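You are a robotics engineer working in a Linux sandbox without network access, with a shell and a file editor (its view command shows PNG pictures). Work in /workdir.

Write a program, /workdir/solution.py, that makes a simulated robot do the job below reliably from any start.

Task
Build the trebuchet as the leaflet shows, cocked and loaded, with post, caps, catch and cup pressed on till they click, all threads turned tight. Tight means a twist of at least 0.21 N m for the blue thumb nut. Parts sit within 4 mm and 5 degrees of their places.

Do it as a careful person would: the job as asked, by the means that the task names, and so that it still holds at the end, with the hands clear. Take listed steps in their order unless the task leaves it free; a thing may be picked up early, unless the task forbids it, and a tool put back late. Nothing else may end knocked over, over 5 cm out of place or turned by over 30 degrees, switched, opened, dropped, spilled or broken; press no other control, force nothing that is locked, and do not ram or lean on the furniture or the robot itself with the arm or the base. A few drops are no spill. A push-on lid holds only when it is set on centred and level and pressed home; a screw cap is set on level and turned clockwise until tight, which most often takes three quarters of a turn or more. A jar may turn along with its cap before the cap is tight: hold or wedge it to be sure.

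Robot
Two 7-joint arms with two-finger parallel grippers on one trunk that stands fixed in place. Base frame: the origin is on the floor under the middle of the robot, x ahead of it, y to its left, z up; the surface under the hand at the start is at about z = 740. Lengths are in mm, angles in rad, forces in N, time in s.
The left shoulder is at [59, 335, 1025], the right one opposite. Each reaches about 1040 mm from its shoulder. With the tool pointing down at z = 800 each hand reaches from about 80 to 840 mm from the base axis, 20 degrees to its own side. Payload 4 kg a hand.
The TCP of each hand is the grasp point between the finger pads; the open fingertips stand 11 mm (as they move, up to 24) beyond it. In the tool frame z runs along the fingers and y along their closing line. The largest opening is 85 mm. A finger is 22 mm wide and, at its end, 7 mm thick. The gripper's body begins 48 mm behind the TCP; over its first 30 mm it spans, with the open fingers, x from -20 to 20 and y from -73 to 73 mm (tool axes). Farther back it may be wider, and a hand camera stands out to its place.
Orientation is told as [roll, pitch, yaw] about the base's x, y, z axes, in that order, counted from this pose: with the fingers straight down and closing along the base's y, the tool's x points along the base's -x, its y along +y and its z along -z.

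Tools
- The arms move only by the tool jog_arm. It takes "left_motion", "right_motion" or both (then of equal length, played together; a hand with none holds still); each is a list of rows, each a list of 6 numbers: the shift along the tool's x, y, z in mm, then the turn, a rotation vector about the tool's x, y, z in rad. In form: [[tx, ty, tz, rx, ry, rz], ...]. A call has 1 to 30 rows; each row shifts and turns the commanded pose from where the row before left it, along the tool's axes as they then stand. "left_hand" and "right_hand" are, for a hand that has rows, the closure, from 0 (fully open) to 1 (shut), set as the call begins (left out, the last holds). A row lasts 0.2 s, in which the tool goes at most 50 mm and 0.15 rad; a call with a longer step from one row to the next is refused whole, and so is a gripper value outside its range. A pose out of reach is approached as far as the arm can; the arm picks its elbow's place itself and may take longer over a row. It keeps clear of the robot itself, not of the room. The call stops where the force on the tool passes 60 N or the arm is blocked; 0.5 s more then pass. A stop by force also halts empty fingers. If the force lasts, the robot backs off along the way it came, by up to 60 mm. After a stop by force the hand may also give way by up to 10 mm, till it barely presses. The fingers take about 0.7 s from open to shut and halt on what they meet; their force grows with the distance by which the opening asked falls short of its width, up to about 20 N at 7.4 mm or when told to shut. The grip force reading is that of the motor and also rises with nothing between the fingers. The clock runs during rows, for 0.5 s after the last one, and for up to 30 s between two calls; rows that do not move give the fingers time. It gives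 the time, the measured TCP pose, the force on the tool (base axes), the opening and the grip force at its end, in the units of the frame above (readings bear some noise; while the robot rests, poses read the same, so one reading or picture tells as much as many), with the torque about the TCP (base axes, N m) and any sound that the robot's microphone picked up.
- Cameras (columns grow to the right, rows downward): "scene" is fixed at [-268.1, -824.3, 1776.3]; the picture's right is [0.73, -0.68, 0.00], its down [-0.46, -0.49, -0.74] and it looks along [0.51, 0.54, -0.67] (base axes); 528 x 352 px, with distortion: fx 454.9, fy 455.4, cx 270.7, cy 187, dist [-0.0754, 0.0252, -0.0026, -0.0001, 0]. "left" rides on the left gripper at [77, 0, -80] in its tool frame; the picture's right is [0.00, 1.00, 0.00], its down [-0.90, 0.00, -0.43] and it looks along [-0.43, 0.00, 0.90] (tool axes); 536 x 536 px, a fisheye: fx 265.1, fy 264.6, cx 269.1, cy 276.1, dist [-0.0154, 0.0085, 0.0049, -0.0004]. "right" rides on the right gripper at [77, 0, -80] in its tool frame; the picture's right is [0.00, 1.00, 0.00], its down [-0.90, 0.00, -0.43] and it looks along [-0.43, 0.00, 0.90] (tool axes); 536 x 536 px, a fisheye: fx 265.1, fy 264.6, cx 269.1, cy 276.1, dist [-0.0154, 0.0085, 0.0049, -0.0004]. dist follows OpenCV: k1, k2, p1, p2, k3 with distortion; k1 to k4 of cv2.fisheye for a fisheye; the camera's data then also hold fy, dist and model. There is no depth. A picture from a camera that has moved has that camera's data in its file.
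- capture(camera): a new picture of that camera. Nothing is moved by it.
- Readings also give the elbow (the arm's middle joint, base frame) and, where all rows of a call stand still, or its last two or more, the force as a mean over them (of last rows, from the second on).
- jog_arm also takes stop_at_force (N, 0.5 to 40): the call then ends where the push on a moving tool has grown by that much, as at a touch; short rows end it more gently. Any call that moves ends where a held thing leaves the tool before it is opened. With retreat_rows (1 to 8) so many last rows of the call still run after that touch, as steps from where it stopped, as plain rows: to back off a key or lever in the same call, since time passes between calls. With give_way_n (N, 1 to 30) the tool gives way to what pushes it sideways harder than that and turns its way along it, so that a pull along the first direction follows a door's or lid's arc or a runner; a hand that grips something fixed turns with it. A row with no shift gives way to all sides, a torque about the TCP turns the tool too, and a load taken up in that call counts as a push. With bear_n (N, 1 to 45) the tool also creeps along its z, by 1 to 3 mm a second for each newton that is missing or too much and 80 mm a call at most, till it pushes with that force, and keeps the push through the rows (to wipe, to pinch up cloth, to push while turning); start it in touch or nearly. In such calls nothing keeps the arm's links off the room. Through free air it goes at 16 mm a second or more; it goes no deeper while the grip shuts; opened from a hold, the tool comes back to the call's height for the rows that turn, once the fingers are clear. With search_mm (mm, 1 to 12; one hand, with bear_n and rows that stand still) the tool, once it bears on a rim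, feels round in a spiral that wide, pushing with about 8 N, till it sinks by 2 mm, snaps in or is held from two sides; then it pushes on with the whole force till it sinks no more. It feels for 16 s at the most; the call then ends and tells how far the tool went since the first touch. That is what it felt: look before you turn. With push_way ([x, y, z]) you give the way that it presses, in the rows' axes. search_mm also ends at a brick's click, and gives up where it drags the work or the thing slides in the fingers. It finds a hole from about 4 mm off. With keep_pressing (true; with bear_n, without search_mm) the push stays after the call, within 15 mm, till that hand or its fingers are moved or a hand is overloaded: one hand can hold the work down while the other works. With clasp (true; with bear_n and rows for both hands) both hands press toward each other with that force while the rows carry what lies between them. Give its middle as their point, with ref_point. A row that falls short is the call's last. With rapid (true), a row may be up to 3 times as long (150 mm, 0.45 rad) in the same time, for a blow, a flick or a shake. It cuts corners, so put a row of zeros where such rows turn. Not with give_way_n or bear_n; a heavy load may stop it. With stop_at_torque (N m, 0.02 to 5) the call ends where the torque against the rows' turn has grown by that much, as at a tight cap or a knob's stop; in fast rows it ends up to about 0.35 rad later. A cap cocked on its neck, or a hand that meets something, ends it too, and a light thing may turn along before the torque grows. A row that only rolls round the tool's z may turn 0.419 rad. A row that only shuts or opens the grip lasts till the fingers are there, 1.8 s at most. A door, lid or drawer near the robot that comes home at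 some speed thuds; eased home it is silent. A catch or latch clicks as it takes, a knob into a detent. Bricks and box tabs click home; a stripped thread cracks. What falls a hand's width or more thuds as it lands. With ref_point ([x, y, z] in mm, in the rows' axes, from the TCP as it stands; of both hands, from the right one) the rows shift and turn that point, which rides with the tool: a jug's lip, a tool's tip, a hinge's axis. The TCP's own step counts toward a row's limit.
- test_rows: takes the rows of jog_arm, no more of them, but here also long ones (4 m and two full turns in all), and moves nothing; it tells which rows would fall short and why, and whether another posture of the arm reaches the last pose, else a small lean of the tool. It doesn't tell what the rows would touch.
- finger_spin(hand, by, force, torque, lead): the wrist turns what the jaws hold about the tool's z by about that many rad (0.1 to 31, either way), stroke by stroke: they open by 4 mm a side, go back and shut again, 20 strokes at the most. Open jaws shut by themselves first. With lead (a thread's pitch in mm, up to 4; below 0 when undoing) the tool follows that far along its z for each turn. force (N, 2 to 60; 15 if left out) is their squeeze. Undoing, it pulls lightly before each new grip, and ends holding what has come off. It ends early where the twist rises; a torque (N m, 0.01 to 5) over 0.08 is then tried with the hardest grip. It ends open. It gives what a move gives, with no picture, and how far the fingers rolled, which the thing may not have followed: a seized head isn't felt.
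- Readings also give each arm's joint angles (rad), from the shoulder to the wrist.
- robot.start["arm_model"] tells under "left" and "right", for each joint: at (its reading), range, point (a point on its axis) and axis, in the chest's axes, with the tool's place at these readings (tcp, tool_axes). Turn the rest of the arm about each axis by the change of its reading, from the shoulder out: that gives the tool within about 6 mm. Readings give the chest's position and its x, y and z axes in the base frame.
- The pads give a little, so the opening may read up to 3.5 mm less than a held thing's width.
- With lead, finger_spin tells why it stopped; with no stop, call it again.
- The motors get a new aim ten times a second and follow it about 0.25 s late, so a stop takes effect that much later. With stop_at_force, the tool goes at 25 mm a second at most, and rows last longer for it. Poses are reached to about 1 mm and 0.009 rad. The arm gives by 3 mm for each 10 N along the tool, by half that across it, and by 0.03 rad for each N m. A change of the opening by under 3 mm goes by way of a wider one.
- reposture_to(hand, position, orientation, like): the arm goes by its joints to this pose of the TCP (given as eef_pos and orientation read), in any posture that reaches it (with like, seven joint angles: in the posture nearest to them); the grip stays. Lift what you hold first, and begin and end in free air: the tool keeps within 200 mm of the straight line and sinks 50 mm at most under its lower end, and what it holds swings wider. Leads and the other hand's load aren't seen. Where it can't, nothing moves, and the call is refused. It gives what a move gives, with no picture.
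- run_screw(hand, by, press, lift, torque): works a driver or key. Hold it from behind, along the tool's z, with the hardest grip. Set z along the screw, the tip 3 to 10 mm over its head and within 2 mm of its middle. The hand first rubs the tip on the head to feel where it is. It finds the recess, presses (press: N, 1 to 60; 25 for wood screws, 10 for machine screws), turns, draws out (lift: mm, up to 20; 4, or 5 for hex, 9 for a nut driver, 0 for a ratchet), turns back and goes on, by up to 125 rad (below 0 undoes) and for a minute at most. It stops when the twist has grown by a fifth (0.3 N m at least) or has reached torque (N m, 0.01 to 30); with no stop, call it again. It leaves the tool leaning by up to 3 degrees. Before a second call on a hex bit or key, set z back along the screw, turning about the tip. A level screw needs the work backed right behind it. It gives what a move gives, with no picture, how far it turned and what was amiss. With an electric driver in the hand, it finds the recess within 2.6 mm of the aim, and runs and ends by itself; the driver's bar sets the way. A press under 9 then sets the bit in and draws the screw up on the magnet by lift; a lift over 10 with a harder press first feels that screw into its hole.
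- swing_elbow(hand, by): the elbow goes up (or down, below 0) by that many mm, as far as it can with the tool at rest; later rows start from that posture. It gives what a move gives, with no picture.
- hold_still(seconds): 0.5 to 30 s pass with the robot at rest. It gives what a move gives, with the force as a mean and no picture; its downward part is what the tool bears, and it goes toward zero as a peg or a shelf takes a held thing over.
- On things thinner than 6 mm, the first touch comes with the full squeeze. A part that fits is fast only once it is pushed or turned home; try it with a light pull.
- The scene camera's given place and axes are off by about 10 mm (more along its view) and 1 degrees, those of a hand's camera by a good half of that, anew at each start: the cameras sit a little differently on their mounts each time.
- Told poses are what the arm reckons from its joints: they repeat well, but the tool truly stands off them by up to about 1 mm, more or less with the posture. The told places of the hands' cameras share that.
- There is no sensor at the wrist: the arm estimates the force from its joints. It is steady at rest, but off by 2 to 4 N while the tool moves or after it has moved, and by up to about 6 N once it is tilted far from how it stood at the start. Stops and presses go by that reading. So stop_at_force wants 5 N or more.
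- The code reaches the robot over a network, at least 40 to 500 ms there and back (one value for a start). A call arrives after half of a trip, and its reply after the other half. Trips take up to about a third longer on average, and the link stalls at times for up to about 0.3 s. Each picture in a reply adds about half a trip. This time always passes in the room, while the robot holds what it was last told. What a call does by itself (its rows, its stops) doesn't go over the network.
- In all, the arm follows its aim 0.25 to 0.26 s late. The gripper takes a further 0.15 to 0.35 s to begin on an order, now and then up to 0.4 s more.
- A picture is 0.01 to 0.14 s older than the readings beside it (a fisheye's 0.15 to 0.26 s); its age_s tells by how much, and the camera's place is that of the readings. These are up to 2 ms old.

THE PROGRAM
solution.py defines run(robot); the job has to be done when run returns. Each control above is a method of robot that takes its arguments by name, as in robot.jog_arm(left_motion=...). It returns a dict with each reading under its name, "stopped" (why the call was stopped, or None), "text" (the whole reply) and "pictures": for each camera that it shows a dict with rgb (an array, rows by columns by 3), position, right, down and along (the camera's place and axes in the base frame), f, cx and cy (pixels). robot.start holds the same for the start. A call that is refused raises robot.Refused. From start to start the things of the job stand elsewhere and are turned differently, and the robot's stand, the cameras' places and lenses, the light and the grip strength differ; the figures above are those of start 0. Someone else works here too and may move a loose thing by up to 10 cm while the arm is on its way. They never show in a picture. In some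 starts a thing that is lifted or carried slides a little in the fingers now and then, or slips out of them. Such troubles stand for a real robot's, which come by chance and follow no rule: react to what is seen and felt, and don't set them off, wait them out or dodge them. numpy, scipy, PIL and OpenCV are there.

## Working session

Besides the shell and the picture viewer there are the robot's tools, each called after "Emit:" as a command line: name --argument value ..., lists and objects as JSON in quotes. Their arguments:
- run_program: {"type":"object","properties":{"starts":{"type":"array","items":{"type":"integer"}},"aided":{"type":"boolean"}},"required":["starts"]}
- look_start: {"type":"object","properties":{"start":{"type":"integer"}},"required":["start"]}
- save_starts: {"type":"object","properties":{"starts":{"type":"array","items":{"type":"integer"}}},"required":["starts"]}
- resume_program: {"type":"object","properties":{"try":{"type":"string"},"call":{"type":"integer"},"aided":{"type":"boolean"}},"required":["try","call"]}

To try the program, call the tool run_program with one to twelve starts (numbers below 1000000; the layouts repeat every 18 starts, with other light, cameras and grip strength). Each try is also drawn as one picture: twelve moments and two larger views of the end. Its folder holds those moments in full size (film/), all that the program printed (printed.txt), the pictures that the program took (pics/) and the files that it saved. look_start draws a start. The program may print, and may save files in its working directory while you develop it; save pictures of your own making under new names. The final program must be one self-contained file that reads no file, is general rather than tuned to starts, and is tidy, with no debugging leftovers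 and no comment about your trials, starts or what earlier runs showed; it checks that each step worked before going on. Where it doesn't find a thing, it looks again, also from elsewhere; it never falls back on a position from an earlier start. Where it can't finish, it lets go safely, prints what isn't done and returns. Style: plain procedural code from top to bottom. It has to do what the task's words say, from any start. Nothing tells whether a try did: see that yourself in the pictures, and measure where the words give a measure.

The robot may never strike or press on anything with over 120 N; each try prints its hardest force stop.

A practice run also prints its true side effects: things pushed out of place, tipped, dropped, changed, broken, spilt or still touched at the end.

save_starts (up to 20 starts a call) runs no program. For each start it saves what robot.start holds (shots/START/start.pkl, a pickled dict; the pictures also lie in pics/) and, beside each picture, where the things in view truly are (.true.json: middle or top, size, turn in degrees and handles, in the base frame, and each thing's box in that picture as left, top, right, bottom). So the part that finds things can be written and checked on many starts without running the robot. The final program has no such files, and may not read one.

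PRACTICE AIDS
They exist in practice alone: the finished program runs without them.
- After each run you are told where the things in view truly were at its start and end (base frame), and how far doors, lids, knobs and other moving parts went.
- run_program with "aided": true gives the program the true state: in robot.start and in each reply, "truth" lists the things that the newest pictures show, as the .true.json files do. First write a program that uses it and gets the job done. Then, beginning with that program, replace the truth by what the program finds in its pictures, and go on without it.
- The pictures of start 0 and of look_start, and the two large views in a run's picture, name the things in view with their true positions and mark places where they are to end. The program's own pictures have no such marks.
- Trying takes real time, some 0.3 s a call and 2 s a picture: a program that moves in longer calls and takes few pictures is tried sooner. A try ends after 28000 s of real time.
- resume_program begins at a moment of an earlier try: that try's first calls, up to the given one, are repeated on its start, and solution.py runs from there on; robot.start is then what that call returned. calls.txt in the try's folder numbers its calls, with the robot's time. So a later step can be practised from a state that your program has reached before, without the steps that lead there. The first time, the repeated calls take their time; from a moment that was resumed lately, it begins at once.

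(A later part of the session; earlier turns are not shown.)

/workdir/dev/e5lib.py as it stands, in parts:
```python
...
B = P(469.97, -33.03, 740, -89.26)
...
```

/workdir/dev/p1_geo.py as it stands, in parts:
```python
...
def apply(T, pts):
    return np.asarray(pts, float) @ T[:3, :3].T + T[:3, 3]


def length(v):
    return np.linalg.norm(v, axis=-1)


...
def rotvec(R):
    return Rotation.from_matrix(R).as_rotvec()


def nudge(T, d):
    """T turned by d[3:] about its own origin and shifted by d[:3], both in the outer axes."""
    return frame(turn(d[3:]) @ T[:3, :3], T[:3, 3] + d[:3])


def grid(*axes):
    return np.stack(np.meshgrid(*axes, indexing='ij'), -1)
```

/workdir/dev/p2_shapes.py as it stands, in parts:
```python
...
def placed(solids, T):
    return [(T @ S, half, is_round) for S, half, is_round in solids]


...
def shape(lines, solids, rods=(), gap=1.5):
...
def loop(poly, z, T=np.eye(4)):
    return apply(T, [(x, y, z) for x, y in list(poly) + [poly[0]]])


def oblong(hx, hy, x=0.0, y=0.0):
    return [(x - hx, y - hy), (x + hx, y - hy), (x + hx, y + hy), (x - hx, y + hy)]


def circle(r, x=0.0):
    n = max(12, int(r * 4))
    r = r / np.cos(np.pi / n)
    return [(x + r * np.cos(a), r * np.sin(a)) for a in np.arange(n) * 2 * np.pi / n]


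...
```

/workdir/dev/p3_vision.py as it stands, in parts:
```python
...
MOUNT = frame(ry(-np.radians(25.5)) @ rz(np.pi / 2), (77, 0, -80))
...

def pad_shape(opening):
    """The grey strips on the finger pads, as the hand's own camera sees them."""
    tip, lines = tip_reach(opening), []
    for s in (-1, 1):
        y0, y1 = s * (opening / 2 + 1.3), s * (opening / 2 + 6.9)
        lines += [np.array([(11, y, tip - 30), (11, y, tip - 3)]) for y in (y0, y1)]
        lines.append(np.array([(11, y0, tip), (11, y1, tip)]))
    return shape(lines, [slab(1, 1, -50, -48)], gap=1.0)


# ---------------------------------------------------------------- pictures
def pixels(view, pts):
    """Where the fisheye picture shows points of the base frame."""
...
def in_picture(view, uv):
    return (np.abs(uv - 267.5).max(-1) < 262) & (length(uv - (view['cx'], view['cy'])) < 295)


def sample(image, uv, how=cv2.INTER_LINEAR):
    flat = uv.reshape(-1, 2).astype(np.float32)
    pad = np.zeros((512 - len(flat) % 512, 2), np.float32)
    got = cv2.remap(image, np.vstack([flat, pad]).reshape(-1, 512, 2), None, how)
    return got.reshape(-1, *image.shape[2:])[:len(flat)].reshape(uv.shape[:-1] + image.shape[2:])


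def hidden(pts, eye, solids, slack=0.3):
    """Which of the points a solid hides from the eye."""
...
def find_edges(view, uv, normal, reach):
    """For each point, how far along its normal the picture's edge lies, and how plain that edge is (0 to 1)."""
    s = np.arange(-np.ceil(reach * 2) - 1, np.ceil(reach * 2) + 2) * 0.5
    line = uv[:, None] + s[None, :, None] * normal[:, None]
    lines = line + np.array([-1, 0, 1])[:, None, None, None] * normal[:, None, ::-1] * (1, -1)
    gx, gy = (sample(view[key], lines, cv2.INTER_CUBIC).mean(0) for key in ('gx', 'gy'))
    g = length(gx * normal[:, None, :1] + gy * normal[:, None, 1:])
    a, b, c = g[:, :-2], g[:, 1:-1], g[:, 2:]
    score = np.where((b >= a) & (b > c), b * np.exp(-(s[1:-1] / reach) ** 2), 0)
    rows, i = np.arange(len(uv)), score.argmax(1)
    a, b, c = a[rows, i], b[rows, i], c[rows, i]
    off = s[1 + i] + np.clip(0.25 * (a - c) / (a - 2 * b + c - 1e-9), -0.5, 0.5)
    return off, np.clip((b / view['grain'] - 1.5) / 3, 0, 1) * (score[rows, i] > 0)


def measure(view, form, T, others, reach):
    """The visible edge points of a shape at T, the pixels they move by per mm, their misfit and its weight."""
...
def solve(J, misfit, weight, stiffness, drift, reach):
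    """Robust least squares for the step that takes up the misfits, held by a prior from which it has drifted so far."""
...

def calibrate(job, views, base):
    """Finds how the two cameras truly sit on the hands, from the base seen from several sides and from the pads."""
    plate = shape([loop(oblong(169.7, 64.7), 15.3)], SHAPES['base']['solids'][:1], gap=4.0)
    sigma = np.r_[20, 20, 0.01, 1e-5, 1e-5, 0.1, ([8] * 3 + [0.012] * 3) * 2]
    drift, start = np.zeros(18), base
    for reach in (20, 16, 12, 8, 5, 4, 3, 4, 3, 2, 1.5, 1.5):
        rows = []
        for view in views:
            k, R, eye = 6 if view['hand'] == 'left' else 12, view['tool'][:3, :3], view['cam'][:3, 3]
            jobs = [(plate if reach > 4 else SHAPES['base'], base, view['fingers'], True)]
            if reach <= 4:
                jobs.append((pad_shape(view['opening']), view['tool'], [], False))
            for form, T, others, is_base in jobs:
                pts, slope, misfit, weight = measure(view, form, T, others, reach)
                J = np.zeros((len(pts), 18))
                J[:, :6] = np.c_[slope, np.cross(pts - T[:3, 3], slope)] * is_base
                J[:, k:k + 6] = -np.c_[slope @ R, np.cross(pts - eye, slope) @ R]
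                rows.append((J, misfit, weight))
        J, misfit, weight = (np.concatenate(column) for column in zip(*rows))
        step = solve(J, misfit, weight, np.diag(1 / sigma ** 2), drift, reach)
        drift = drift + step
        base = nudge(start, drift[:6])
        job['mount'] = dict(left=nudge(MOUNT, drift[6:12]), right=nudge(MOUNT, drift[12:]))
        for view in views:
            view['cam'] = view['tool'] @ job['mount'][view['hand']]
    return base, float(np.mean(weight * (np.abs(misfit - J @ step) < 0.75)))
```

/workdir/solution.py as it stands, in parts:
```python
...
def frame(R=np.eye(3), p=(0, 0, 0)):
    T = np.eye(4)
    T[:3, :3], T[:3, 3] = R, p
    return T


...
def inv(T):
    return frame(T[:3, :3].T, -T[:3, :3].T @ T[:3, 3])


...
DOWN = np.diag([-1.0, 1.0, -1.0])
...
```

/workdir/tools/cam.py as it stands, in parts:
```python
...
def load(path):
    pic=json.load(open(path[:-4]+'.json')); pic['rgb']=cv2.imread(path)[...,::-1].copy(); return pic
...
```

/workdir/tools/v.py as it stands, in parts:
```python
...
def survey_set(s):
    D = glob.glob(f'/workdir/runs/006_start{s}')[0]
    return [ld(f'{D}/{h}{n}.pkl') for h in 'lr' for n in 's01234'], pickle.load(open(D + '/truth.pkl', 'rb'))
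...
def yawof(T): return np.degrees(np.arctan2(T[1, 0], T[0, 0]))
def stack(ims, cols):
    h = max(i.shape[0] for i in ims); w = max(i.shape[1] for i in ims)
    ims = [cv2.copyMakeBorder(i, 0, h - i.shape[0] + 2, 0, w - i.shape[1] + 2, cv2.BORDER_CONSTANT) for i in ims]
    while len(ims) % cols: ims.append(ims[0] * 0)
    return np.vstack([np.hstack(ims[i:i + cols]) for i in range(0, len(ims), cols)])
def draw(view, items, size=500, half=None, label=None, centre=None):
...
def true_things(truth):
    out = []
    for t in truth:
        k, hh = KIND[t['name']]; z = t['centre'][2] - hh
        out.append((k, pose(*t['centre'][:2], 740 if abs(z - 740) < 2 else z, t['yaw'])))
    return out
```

```bash
cd /workdir; python3 - <<'E'
import re
s = open('dev/p3_vision.py').read()
a = s.index('def pad_shape'); b = s.index('# ---------------------------------------------------------------- pictures')
s = s[:a] + s[b:]
s = s.replace("""    g = length(gx * normal[:, None, :1] + gy * normal[:, None, 1:])
""", """    g = gx * normal[:, None, :1] + gy * normal[:, None, 1:]
    g = np.maximum(g @ view['change'], 0) if 'change' in view else length(g)
""")
a = s.index('def calibrate')
s = s[:a] + '''def calibrate(views, base):
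    """How a camera truly sits on its hand, and where the base is, from that camera's pictures of the base.

    The first rounds go by the plate's rim alone, where wood turns to blue."""
    rim = shape([loop(oblong(169.7, 64.7), 15.3)], SHAPES['base']['solids'][:1], gap=4.0)
    sigma = np.array([20, 20, 0.01, 1e-5, 1e-5, 0.1] + [8] * 3 + [0.012] * 3)
    drift, start, mount = np.zeros(12), base, MOUNT
    for reach in (24, 16, 10, 6, 5, 4, 3, 2, 1.5, 1.5):
        rows = []
        for view in views:
            R, view = view['tool'][:3, :3], dict(view, cam=view['tool'] @ mount)
            if reach > 5:
                view['change'] = np.array([-0.7, 0, 0.7])
            pts, slope, misfit, weight = measure(view, rim if reach > 5 else SHAPES['base'], base, view['fingers'], reach)
            rows.append((np.c_[slope, np.cross(pts - base[:3, 3], slope), -slope @ R,
                               -np.cross(pts - view['cam'][:3, 3], slope) @ R], misfit, weight))
        J, misfit, weight = (np.concatenate(column) for column in zip(*rows))
        step = solve(J, misfit, weight, np.diag(1 / sigma ** 2), drift, reach)
        drift = drift + step
        base, mount = nudge(start, drift[:6]), nudge(MOUNT, drift[6:])
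    for view in views:
        view['cam'] = view['tool'] @ mount
    return mount, base, float(np.mean(weight * (np.abs(misfit - J @ step) < 0.75)))


'''
open('dev/p3_vision.py', 'w').write(s)
E
cat > dev/t_cal.py <<'E'
exec(open('/workdir/tools/v.py').read())
out = {}
def show(m): return np.r_[m[:3, 3] - MOUNT[:3, 3], np.degrees(rotvec(m[:3, :3] @ MOUNT[:3, :3].T))]
for s in (18, 23, 24, 29, 32, 33):
    V, truth = survey_set(s); B = [T for k, T in true_things(truth) if k == 'base'][0]; M = {}
    for h, W in (('left', V[:6]), ('right', V[6:])):
        for d in ([6, -5, 0, 0, 0, 0.03], [-12, 10, 0, 0, 0, -0.05]):
            M[h], base, q = calibrate(W, nudge(B, np.array(d)))
            print(s, h[0], 'q', round(q, 2), base[:3, 3] - B[:3, 3], round(yawof(base) - yawof(B), 2), show(M[h]), [round(float(np.mean((np.abs(m[2]) < .75) * m[3])), 2) for m in [measure(v, SHAPES['base'], base, v['fingers'], 1.5) for v in W]])
    out[s] = (M, base)
pickle.dump(out, open('/workdir/dev/cal6.pkl', 'wb'))
E
python3 dev/t_cal.py; python3 -c "
import pickle,numpy as np
d=pickle.load(open('shots/0/start.pkl','rb')); m=d['arm_model']
for h in m:
  print(h); 
  x=m[h]
  print(x if not isinstance(x,dict) else '\n'.join(f'{k}: {v}' for k,v in x.items()))
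print(d.keys())"
```

```text
18 l q 0.28 [ 24.29 -32.54  -0.  ] 4.65 [ 52.51  -2.86 -57.13   1.11  -4.48  -2.12] [0.21, 0.27, 0.19, 0.32, 0.44, 0.3]
18 l q 0.27 [ 12.92 -36.37  -0.  ] -3.16 [ 46.78  11.02 -65.44   2.55  -3.04  -0.26] [0.21, 0.29, 0.23, 0.28, 0.28, 0.34]
18 r q 0.24 [19.37  5.59 -0.  ] 3.39 [ 40.56 -17.61 -52.88  -1.15  -2.03   1.1 ] [0.23, 0.25, 0.21, 0.31, 0.15, 0.27]
18 r q 0.33 [ 7.6  37.44 -0.  ] -2.86 [ 53.68  -1.5  -56.82  -0.39  -3.49  -0.39] [0.29, 0.31, 0.29, 0.33, 0.42, 0.35]
23 l q 0.34 [ 19.43 -43.94  -0.  ] 2.82 [ 22.37 -11.51 -71.38  -0.15  -0.19  -1.51] [0.33, 0.31, 0.3, 0.29, 0.48, 0.32]
23 l q 0.24 [ 9.2   1.19 -0.  ] -0.61 [ 17.39   1.41 -28.43   2.05   0.41  -1.18] [0.27, 0.23, 0.16, 0.25, 0.22, 0.3]
23 r q 0.28 [26.83 36.72 -0.  ] -1.87 [ 19.31  10.75 -92.2    0.17   2.18   1.2 ] [0.32, 0.3, 0.23, 0.34, 0.23, 0.27]
23 r q 0.26 [12.64 39.74 -0.  ] -3.74 [ 46.59  -2.72 -64.46  -1.18  -1.29  -0.44] [0.27, 0.3, 0.14, 0.28, 0.29, 0.28]
24 l q 0.32 [ 15.75 -37.77  -0.  ] 1.27 [ 33.64   6.32 -58.19   1.8   -1.58  -0.07] [0.23, 0.35, 0.14, 0.34, 0.52, 0.38]
24 l q 0.28 [2.78 8.82 0.  ] 2.69 [  4.39   1.3  -26.44   1.95   1.    -1.61] [0.4, 0.4, 0.15, 0.24, 0.2, 0.23]
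24 r q 0.25 [20.09  4.3  -0.  ] 4.59 [ 30.23  -1.19 -46.93  -0.33  -1.81   0.5 ] [0.3, 0.2, 0.23, 0.35, 0.19, 0.24]
24 r q 0.35 [17.38 37.31 -0.  ] -1.74 [ 25.71   6.95 -76.06  -0.31  -0.09   0.61] [0.28, 0.37, 0.22, 0.39, 0.36, 0.45]
29 l q 0.23 [ 27.39 -39.19  -0.  ] 3.78 [ 48.75   0.1  -40.96   1.68  -4.93   0.23] [0.26, 0.25, 0.13, 0.23, 0.27, 0.23]
29 l q 0.28 [  3.73 -40.85  -0.  ] -4.6 [ 57.81  15.22 -66.2    0.83  -2.8    1.02] [0.28, 0.29, 0.22, 0.23, 0.32, 0.35]
29 r q 0.24 [20.86  7.37 -0.  ] 3.36 [ 19.58  -9.5  -26.89   0.55  -1.16   0.63] [0.23, 0.24, 0.2, 0.3, 0.18, 0.27]
29 r q 0.28 [21.19 27.62 -0.  ] -6.12 [ 23.12  22.27 -47.89   2.15  -1.71   2.73] [0.3, 0.28, 0.2, 0.32, 0.25, 0.34]
32 l q 0.29 [ 20.06 -37.23  -0.  ] -0.13 [ 10.7    3.49 -68.85   1.45   0.91  -0.12] [0.33, 0.28, 0.22, 0.35, 0.28, 0.26]
32 l q 0.32 [ 11.82 -44.27   0.  ] -2.65 [ 16.92  -2.17 -62.98   0.76   0.01   1.06] [0.3, 0.36, 0.26, 0.32, 0.26, 0.4]
32 r q 0.23 [20.42  4.35 -0.  ] 3.73 [  9.2   -1.6  -50.53  -1.51   1.16   0.5 ] [0.35, 0.22, 0.2, 0.27, 0.15, 0.23]
32 r q 0.32 [16.16 37.88 -0.  ] -4.15 [ 42.29   0.45 -60.32  -2.4   -3.05   0.7 ] [0.34, 0.27, 0.21, 0.35, 0.44, 0.31]
33 l q 0.31 [ 12.32 -36.92  -0.  ] -0.15 [ 46.92  -6.4  -54.47   0.64  -3.34   0.9 ] [0.31, 0.24, 0.14, 0.36, 0.47, 0.35]
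33 l q 0.28 [  4.32 -39.06  -0.  ] -4.89 [ 46.17   0.61 -64.28   1.04  -2.51   1.67] [0.29, 0.3, 0.21, 0.26, 0.32, 0.27]
33 r q 0.22 [23.08  3.51 -0.  ] 3.27 [ 25.8  -13.49 -47.54  -1.07  -0.34   0.28] [0.28, 0.19, 0.2, 0.28, 0.16, 0.2]
33 r q 0.28 [22.36 35.41 -0.  ] -5.84 [ 43.5    4.23 -89.08   0.06  -1.71   1.26] [0.3, 0.32, 0.21, 0.3, 0.32, 0.23]
left
at: [-0.14015, 0.25342, -0.68277, 1.5214, 0.16092, 1.42279, 2.59199]
range: [[-3.05433, 3.05433], [-2.19911, 2.19911], [-3.05433, 3.05433], [0.03491, 2.53073], [-3.05433, 3.05433], [-2.04204, 2.04204], [-3.05433, 3.05433]]
point: [[60.0, 330.0, -128.4], [59.3, 335.3, 0.0], [110.6, 349.0, 203.7], [159.7, 350.9, 408.3], [332.2, 237.7, 378.8], [421.5, 182.7, 363.3], [421.5, 182.5, 195.8]]
axis: [[0.0, 0.0, -1.0], [-0.1398, 0.9902, 0.0], [0.2483, 0.035, 0.968], [0.4963, 0.8536, -0.1582], [0.8431, -0.5174, -0.1466], [0.523, 0.8523, 0.0003], [0.0009, -0.0002, -1.0]]
slides: [False, False, False, False, False, False, False]
tcp: [421.7, 182.5, 53.8]
tool_axes: [[-1.0, 0.0008, -0.0009], [0.0008, 1.0, -0.0002], [0.0009, -0.0002, -1.0]]
right
at: [-0.34505, 0.53966, -1.02032, 1.3919, 0.45832, 1.45735, 2.48011]
range: [[-3.05433, 3.05433], [-2.19911, 2.19911], [-3.05433, 3.05433], [0.03491, 2.53073], [-3.05433, 3.05433], [-2.04204, 2.04204], [-3.05433, 3.05433]]
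point: [[60.0, -330.0, -128.4], [58.2, -335.1, 0.0], [157.8, -377.6, 180.5], [256.2, -409.5, 363.8], [416.7, -277.8, 343.2], [499.7, -213.2, 331.4], [500.0, -213.2, 163.9]]
axis: [[0.0, 0.0, 1.0], [0.3382, 0.9411, 0.0], [-0.4836, 0.1738, -0.8579], [-0.5111, 0.7396, 0.4379], [-0.7853, -0.6089, 0.1119], [-0.613, 0.7901, -0.002], [-0.0023, 0.0007, 1.0]]
slides: [False, False, False, False, False, False, False]
tcp: [500.3, -213.3, 21.9]
tool_axes: [[-1.0, 0.0017, -0.0023], [0.0017, 1.0, -0.0007], [0.0023, -0.0007, -1.0]]
dict_keys(['stopped', 'text', 'clock', 'left_eef_pos', 'left_orientation', 'left_force', 'left_torque', 'left_opening', 'left_grasp_force', 'left_joint angles', 'left_elbow', 'right_eef_pos', 'right_orientation', 'right_force', 'right_torque', 'right_opening', 'right_grasp_force', 'right_joint angles', 'right_elbow', 'chest position', 'chest axes', 'pictures', 'arm_model'])
```

```bash
cd /workdir; sed -i "s/np.array(\[-0.7, 0, 0.7\])/np.array([0.7, 0, -0.7])/" dev/p3_vision.py; python3 dev/t_cal.py
```

```text
18 l q 0.73 [ 0.34  1.51 -0.  ] 0.16 [-5.47 -3.34 -8.9   0.16  0.67 -0.66] [0.82, 0.61, 0.78, 0.61, 0.81, 0.77]
18 l q 0.73 [ 0.34  1.51 -0.  ] 0.16 [-5.47 -3.33 -8.89  0.16  0.67 -0.66] [0.82, 0.61, 0.78, 0.61, 0.81, 0.77]
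18 r q 0.74 [-0.41 -0.52  0.  ] -0.41 [ 1.71 -0.33 -4.31  0.56  0.22  0.72] [0.78, 0.75, 0.77, 0.73, 0.74, 0.69]
18 r q 0.74 [-0.41 -0.52  0.  ] -0.41 [ 1.71 -0.33 -4.31  0.56  0.22  0.72] [0.78, 0.75, 0.77, 0.73, 0.74, 0.69]
23 l q 0.76 [ 1.37 -0.95 -0.  ] 0.71 [-4.45  3.15 -9.29 -0.02  0.14 -0.09] [0.75, 0.87, 0.8, 0.63, 0.67, 0.81]
23 l q 0.76 [ 1.36 -0.95 -0.  ] 0.71 [-4.45  3.15 -9.29 -0.02  0.14 -0.09] [0.75, 0.87, 0.8, 0.63, 0.67, 0.81]
23 r q 0.66 [-0.43 -0.4   0.  ] 0.52 [ 6.61  1.81  2.56  0.38 -0.12  0.05] [0.61, 0.61, 0.78, 0.71, 0.62, 0.65]
23 r q 0.66 [-0.43 -0.4   0.  ] 0.52 [ 6.61  1.81  2.56  0.38 -0.12  0.05] [0.61, 0.61, 0.78, 0.71, 0.62, 0.65]
24 l q 0.57 [ 2.9  -0.09  0.  ] 0.74 [-0.88  1.73 -5.17  0.44 -0.59 -0.34] [0.69, 0.58, 0.62, 0.34, 0.71, 0.49]
24 l q 0.57 [ 2.9  -0.09  0.  ] 0.74 [-0.88  1.73 -5.17  0.45 -0.59 -0.34] [0.69, 0.58, 0.62, 0.34, 0.71, 0.49]
24 r q 0.67 [-1.63  2.06  0.  ] 0.62 [-0.08  3.75 -3.37 -0.   -0.6  -0.25] [0.68, 0.57, 0.75, 0.67, 0.56, 0.73]
24 r q 0.67 [-1.63  2.06  0.  ] 0.62 [-0.08  3.76 -3.37 -0.   -0.6  -0.25] [0.68, 0.57, 0.75, 0.66, 0.56, 0.73]
29 l q 0.63 [0.44 0.74 0.  ] 0.01 [ 1.76 11.8  -6.62  0.27  0.78 -0.65] [0.6, 0.69, 0.63, 0.68, 0.64, 0.56]
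29 l q 0.63 [0.43 0.74 0.  ] 0.01 [ 1.76 11.8  -6.62  0.27  0.78 -0.65] [0.6, 0.69, 0.63, 0.68, 0.64, 0.56]
29 r q 0.77 [-0.66  0.9  -0.  ] 0.05 [-7.24 -6.8  11.32  0.18 -0.03 -0.94] [0.79, 0.79, 0.82, 0.74, 0.73, 0.74]
29 r q 0.77 [-0.66  0.9  -0.  ] 0.05 [-7.24 -6.8  11.32  0.18 -0.03 -0.94] [0.79, 0.79, 0.82, 0.74, 0.73, 0.74]
32 l q 0.75 [-0.96  1.29  0.  ] -0.47 [-10.92  -0.88   6.58   0.21   0.07   0.12] [0.73, 0.77, 0.79, 0.65, 0.73, 0.8]
32 l q 0.75 [-0.96  1.29  0.  ] -0.47 [-10.92  -0.88   6.58   0.21   0.07   0.12] [0.73, 0.77, 0.79, 0.65, 0.73, 0.8]
32 r q 0.71 [0.23 0.48 0.  ] -0.51 [-1.99  7.83 -2.63 -0.41 -0.68  0.37] [0.62, 0.6, 0.82, 0.62, 0.78, 0.82]
32 r q 0.71 [0.23 0.48 0.  ] -0.51 [-1.99  7.83 -2.63 -0.41 -0.68  0.37] [0.62, 0.6, 0.82, 0.62, 0.78, 0.82]
33 l q 0.71 [-0.06  0.77  0.  ] -0.36 [-2.08 -1.82 -3.64  0.19 -0.06  0.25] [0.62, 0.73, 0.79, 0.64, 0.72, 0.74]
33 l q 0.71 [-0.06  0.77  0.  ] -0.36 [-2.08 -1.82 -3.64  0.19 -0.06  0.25] [0.62, 0.73, 0.79, 0.64, 0.72, 0.74]
33 r q 0.7 [-0.12 -0.8   0.  ] -0.34 [-3.13 -4.2   0.48 -0.09  0.22 -0.73] [0.71, 0.72, 0.75, 0.69, 0.67, 0.68]
33 r q 0.7 [-0.12 -0.8   0.  ] -0.34 [-3.14 -4.21  0.48 -0.09  0.22 -0.73] [0.71, 0.72, 0.75, 0.69, 0.67, 0.68]
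```

```bash
cd /workdir; cat > tmp/t.py <<'E'
exec(open('/workdir/tools/v.py').read())
s = 24
V, truth = survey_set(s); B = [T for k, T in true_things(truth) if k == 'base'][0]
m, base, q = calibrate(V[:6], B)
for v in V[:6]:
    T, q = fit([v], SHAPES['base'], base, [3, 3, 3, 1e-5, 1e-5, .01], [], (4, 3, 2, 1.5, 1.5))
    d = pickle.load(open(f'runs/006_start{s}/{v["name"]}.pkl', 'rb')); r = d['r']
    Tt = frame(Rotation.from_euler('xyz', r['left_orientation']).as_matrix() @ DOWN, r['left_eef_pos'])
    print('    ', v['name'], round(q, 2), (T[:3, 3] - base[:3, 3]), np.degrees(rotvec(T[:3, :3] @ base[:3, :3].T))[2].round(2), d['pic']['age_s'], (inv(Tt) @ v['tool'])[:3, 3], r['left_joint angles'])
ims = [draw(V[i], [(SHAPES['base'], base, [])], size=740) for i in (1, 3, 4, 5)]
cv2.imwrite('tmp/a.png', stack(ims, 2))
E
python3 tmp/t.py; grep -n "def run" -A32 runs/006_start24/solution.py
```

```text
     ls 0.76 [-2.17  1.5   3.08] 0.11 0.233 [ 0.59 -0.03  0.39] [-0.442, 0.408, -0.913, 1.452, 0.323, 1.438, 2.667]
     l0 0.85 [-0.78 -0.23  3.8 ] 0.13 0.24 [ 0.1  -0.23  0.4 ] [-0.087, 0.717, -0.794, 1.196, 0.494, 1.421, 2.492]
     l1 0.78 [-0.19  2.47  0.38] 0.08 0.228 [0.26 0.11 0.15] [0.126, 0.716, -0.407, 1.066, 0.267, 1.403, 1.087]
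     l2 0.67 [-2.45 -0.03  0.28] -0.06 0.226 [-0.26 -0.06  0.22] [0.197, 0.555, -0.051, 1.25, 0.024, 1.332, -0.244]
     l3 0.76 [ 0.42 -1.23 -0.71] 0.11 0.254 [-0.49  0.26  0.38] [-0.229, 0.67, -0.22, 1.014, 0.131, 1.304, 0.92]
     l4 0.81 [-2.25  0.62  0.92] -0.2 0.254 [0.57 0.4  0.29] [-0.644, 0.7, -0.703, 1.136, 0.22, 1.443, 2.656]
111:def run(robot):
112-    S['robot'] = robot; S['r'] = robot.start
113-    truth = robot.start['truth']
114-    pickle.dump(truth, open('truth.pkl', 'wb'))
115-    for h in SIDE:
116-        pickle.dump(dict(pic=robot.start['pictures'][h], hand=h, r={k: v for k, v in S['r'].items() if k != 'pictures'}), open(h[0] + 's.pkl', 'wb'))
117-    B = np.array([t['centre'] for t in truth if t['name'] == 'trebuchet base'][0]) * [1, 1, 0]
118-    go('right', upright([330, -450, 1060], D(-40)))
119-    for h, s in SIDE.items():
120-        for i, (x, y, z, yaw, lean) in enumerate([(-70, 110, 990, 0, (0, 0)), (-40, 90, 985, 90, (0, 0)), (-70, 150, 1000, 180, (0, 0)), (30, 340, 1020, 130, (0, -10)), (-60, 370, 1010, 30, (-12, 0))]):
121-            T = upright(B + [x, s * y, z], s * D(yaw), (s * D(lean[0]), D(lean[1]), 0))
122-            go(h, T); snap(h, h[0] + str(i))
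123-            if np.linalg.norm(tool(h)[:3, 3] - T[:3, 3]) > 6: print(h, i, 'short', tool(h)[:3, 3] - T[:3, 3])
124-        if h == 'left': go(h, upright([330, s * 450, 1060], s * D(40)))
```

View /workdir/tmp/a.png

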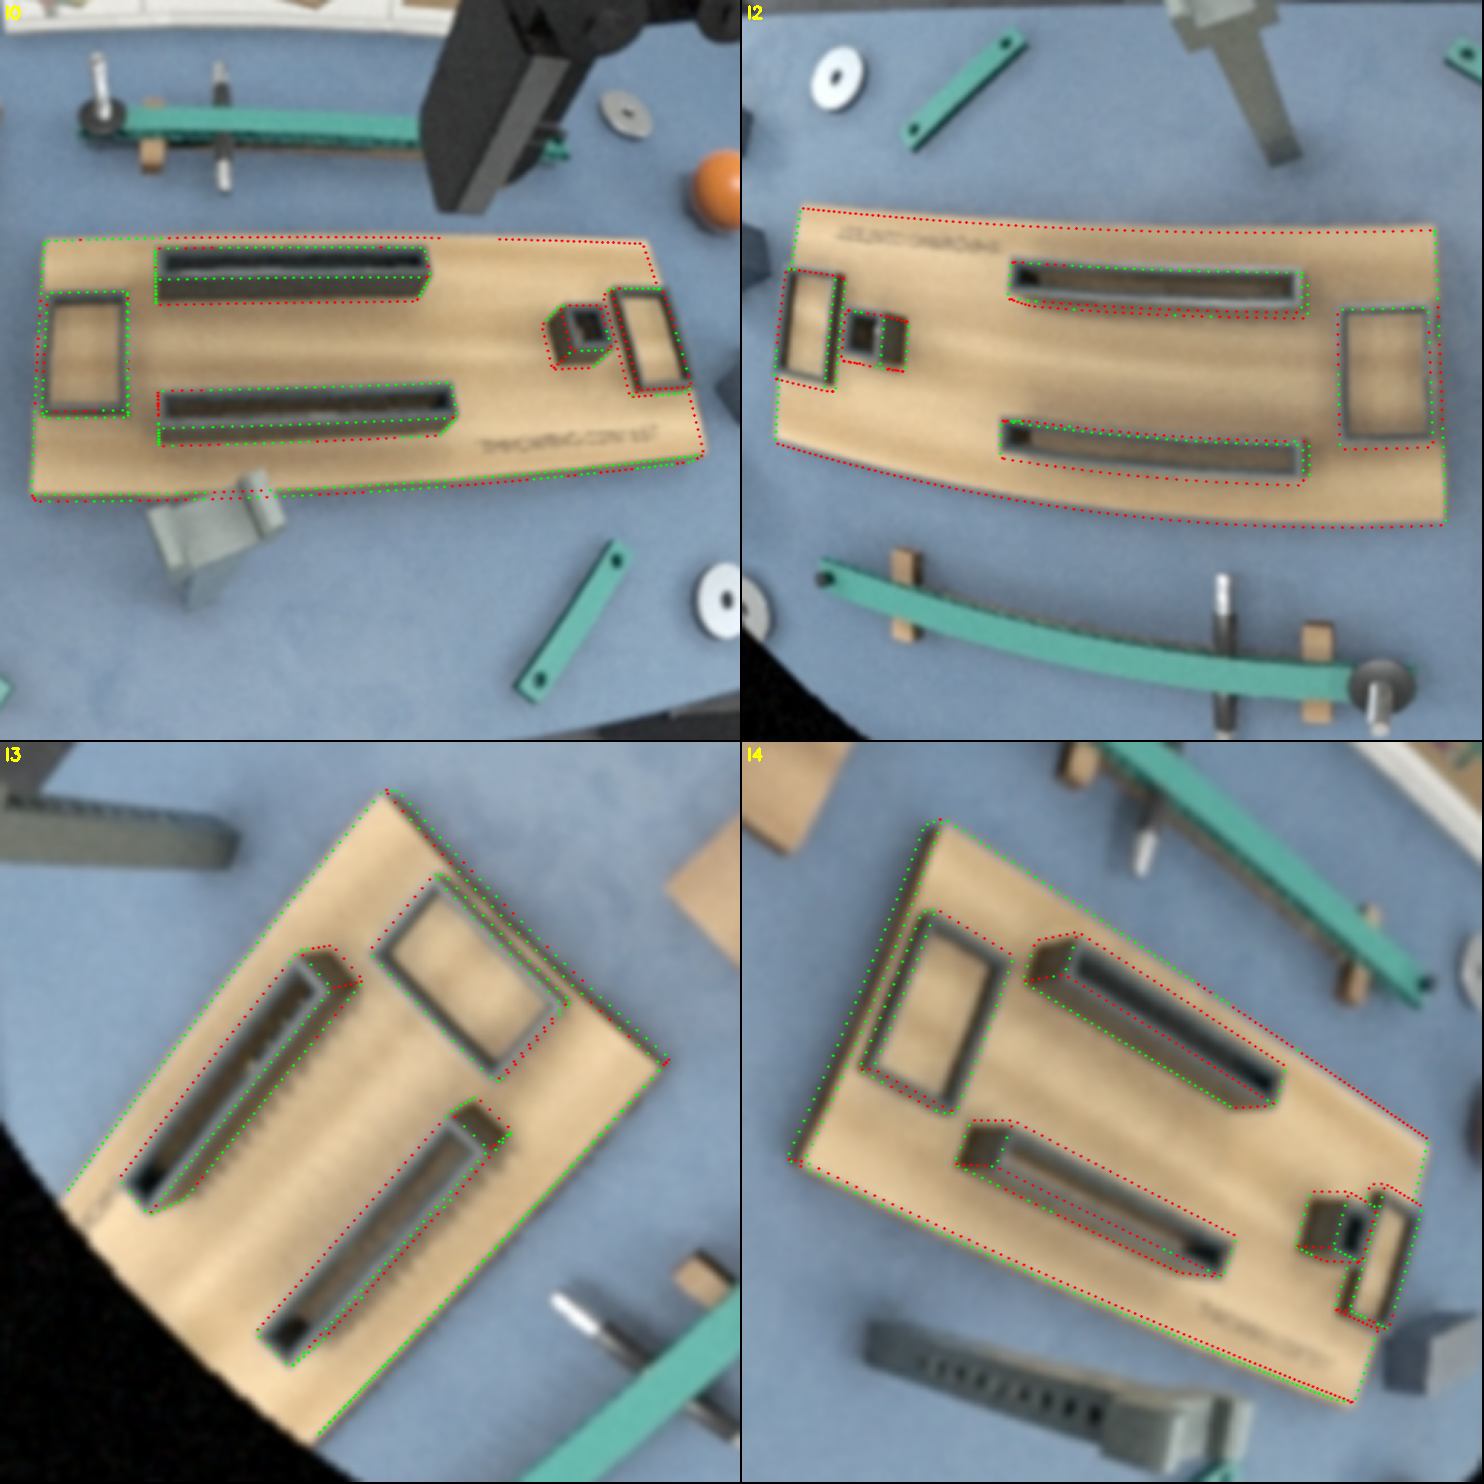

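```bash
cd /workdir
cat > tmp/t.py <<'E'
exec(open('/workdir/tools/v.py').read())
import matplotlib; matplotlib.use('Agg'); import matplotlib.pyplot as plt
cal = pickle.load(open('dev/cal6.pkl', 'rb'))
D = {}
for s in (18, 23, 24, 29, 32, 33):
    V, truth = survey_set(s); TT = true_things(truth)
    for v in V: v['cam'] = v['tool'] @ cal[s][0][v['hand']]
    allsol = [x for k, T in TT for x in placed(SHAPES[k]['solids'], T)]
    tp = grid(np.arange(330, 680, 12.), np.arange(-500, 150, 12.), [740.]).reshape(-1, 3)
    for h in ('left', 'right'):
        W = [v for v in V if v['hand'] == h]; C = []
        for v in W:
            uv = pixels(v, tp); ok = in_picture(v, uv) & ~hidden(tp, v['cam'][:3, 3], allsol + v['fingers'], -4); c = sample(v['soft'], uv[ok]); C.append(c)
        print(s, h, *[np.median(c, 0).round(0) for c in C if len(c) > 50])
        C = np.vstack(C); gain = np.median(C, 0)
        def feat(c): l = np.log((c + 6) / (gain + 6)); return np.c_[l[:, 0] - l[:, 1], l[:, 2] - l[:, 1], l.mean(1)]
        D.setdefault('table', []).append(feat(C)[::10])
        for v in W:
            for k, T in TT:
                p = apply(T, SHAPES[k]['core']); uv = pixels(v, p)
                oth = [x for k2, T2 in TT if T2 is not T for x in placed(SHAPES[k2]['solids'], T2)]
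                ok = in_picture(v, uv) & ~hidden(p, v['cam'][:3, 3], oth + v['fingers'], -3) & (length(p - v['cam'][:3, 3]) < 480)
                if ok.sum(): D.setdefault(k, []).append(feat(sample(v['soft'], uv[ok]))[::5])
col = dict(table='c', base='tan', block='k', tower='y', tie='g', arm='lime', post='olive', catch='r', cap='m', disc='gray', ball='orange', nut='b', cup='gold')
fig, ax = plt.subplots(1, 3, figsize=(18, 7))
for k in D:
    x = np.vstack(D[k]); x = x[np.random.permutation(len(x))[:900]]
    ax[0].plot(x[:, 0], x[:, 1], '.', ms=2, c=col[k], label=k)
    if k in ('table', 'block', 'disc', 'post', 'tower'):
        ax[1].plot(x[:, 0], x[:, 1], '.', ms=2, c=col[k]); ax[2].plot(x[:, 0] - x[:, 1], x[:, 2], '.', ms=2, c=col[k])
ax[0].legend(markerscale=6); ax[1].axis([-.2, .45, -.45, .15]); ax[2].axis([-.3, .8, -1.5, 1.1]); [a.grid() for a in ax]
plt.tight_layout(); plt.savefig('tmp/a.png', dpi=85)
E
python3 tmp/t.py
```

```text
Traceback (most recent call last):
  File "/workdir/tmp/t.py", line 2, in <module>
    import matplotlib; matplotlib.use('Agg'); import matplotlib.pyplot as plt
    ^^^^^^^^^^^^^^^^^
ModuleNotFoundError: No module named 'matplotlib'
```

View /workdir/tmp/a.png

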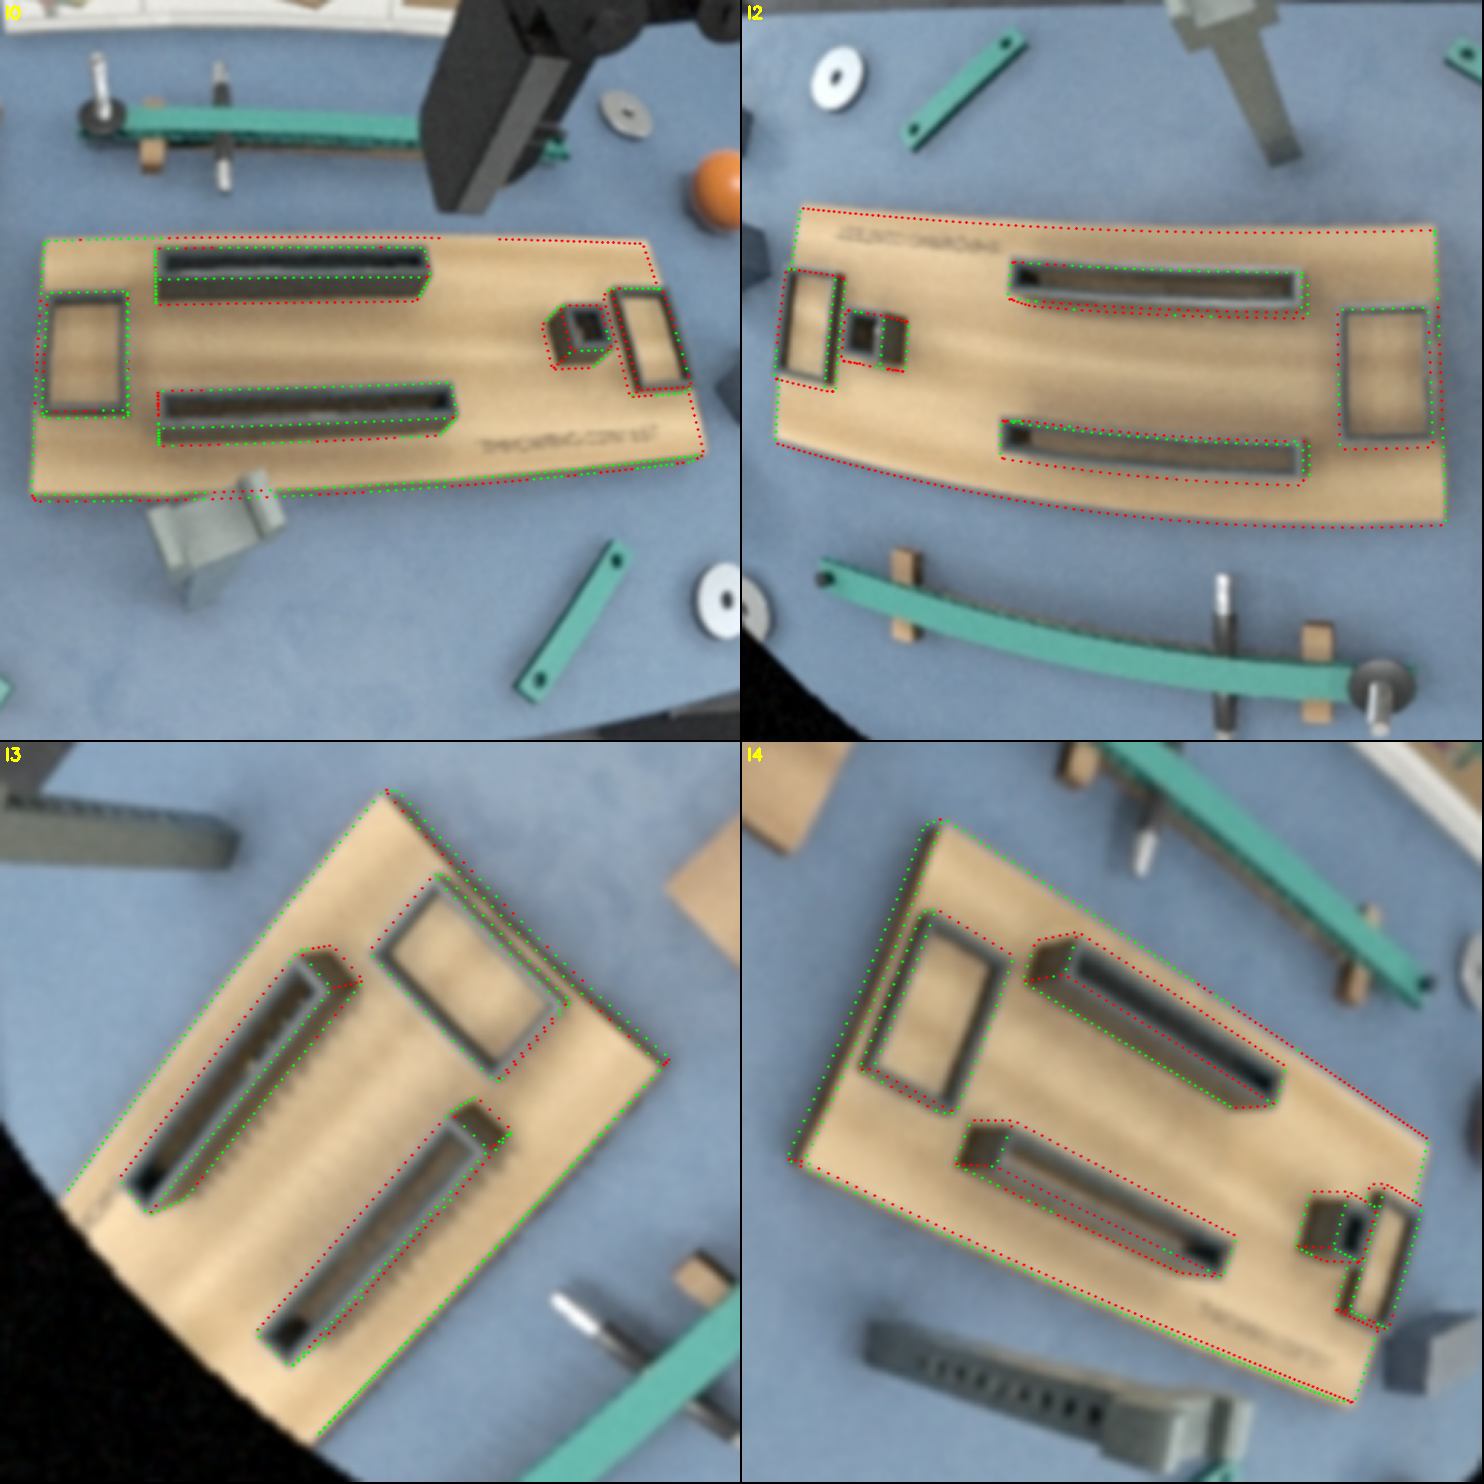

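```bash
cd /workdir; python3 - <<'E'
s = open('tmp/t.py').read()
s = s.replace("import matplotlib; matplotlib.use('Agg'); import matplotlib.pyplot as plt\n", "")
s = s[:s.index('col = dict')] + '''
col = dict(table=(255,200,0), base=(90,160,210), block=(0,0,0), tower=(0,220,255), tie=(0,150,0), arm=(0,255,0), post=(0,110,110), catch=(0,0,255), cap=(255,0,255), disc=(150,150,150), ball=(0,120,255), nut=(255,0,0), cup=(0,200,200))
def plot(f, ax, kinds, step):
    im = np.full((600, 500, 3), 255, np.uint8)
    m = lambda x, y: (int((x - ax[0]) / (ax[1] - ax[0]) * 500), int(600 - (y - ax[2]) / (ax[3] - ax[2]) * 600))
    for t in np.arange(-3, 3, step):
        cv2.line(im, m(t, -9), m(t, 9), (225,) * 3); cv2.line(im, m(-9, t), m(9, t), (225,) * 3)
        cv2.putText(im, f'{t:.1f}', (m(t, 0)[0], 595), 0, .35, 0); cv2.putText(im, f'{t:.1f}', (0, m(0, t)[1]), 0, .35, 0)
    P = [(p, col[k]) for k in kinds for x in [np.vstack(D[k])] for p in f(x[np.random.permutation(len(x))[:900]])]
    for i in np.random.permutation(len(P)): cv2.circle(im, m(*P[i][0]), 1, P[i][1], -1)
    return im
G = ('table', 'block', 'disc', 'post', 'tower')
cv2.imwrite('tmp/a.png', np.hstack([plot(lambda x: x[:, :2], (-.9, 1.6, -1.5, .6), list(D), .2), plot(lambda x: x[:, :2], (-.2, .45, -.45, .15), G, .1), plot(lambda x: np.c_[x[:, 0] - x[:, 1], x[:, 2]], (-.3, .8, -1.5, 1.1), G, .2)]))
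'''
open('tmp/t.py', 'w').write(s)
E
python3 tmp/t.py
```

```text
18 left [ 83.  96. 107.] [ 98. 114. 130.] [ 85. 100. 112.] [ 90. 103. 116.] [ 91. 104. 116.] [ 84.  97. 108.]
18 right [66. 83. 97.] [ 72.  90. 106.] [ 72.  89. 103.] [ 85. 105. 121.] [ 78.  95. 108.] [68. 85. 98.]
23 left [ 97. 117. 135.] [ 97. 115. 133.] [ 92. 110. 129.] [103. 121. 139.] [111. 131. 151.] [106. 126. 143.]
23 right [65. 82. 98.] [ 80.  99. 118.] [ 79.  94. 110.] [ 73.  90. 105.] [ 79.  98. 116.] [ 75.  94. 112.]
24 left [ 86. 103. 118.] [ 90. 113. 136.] [61. 64. 65.] [ 93. 110. 125.] [111. 138. 167.] [ 98. 123. 147.]
24 right [85. 97. 97.] [ 89. 105. 100.] [ 94. 111. 129.] [ 93. 108. 117.] [ 97. 113. 129.] [ 93. 107.  96.]
29 left [ 78.  94. 109.] [ 86. 104. 121.] [ 84.  98. 113.] [ 92. 107. 123.] [ 81.  95. 110.] [ 94. 111. 129.]
29 right [ 80.  95. 111.] [ 75.  90. 105.] [ 83.  99. 115.] [ 84. 100. 116.] [ 92. 108. 124.] [ 84. 102. 119.]
32 left [134. 159. 178.] [117. 136. 156.] [115. 131. 144.] [124. 142. 157.] [122. 139. 157.] [131. 154. 172.]
32 right [ 97. 114. 118.] [110. 126. 134.] [106. 122. 135.] [117. 133. 143.] [120. 136. 147.] [110. 129. 136.]
33 left [ 99. 117. 130.] [108. 129. 143.] [110. 127. 137.] [113. 132. 144.] [117. 137. 150.] [109. 129. 143.]
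33 right [104. 126. 140.] [ 99. 120. 135.] [111. 133. 145.] [112. 133. 147.] [128. 149. 162.] [115. 137. 150.]
```

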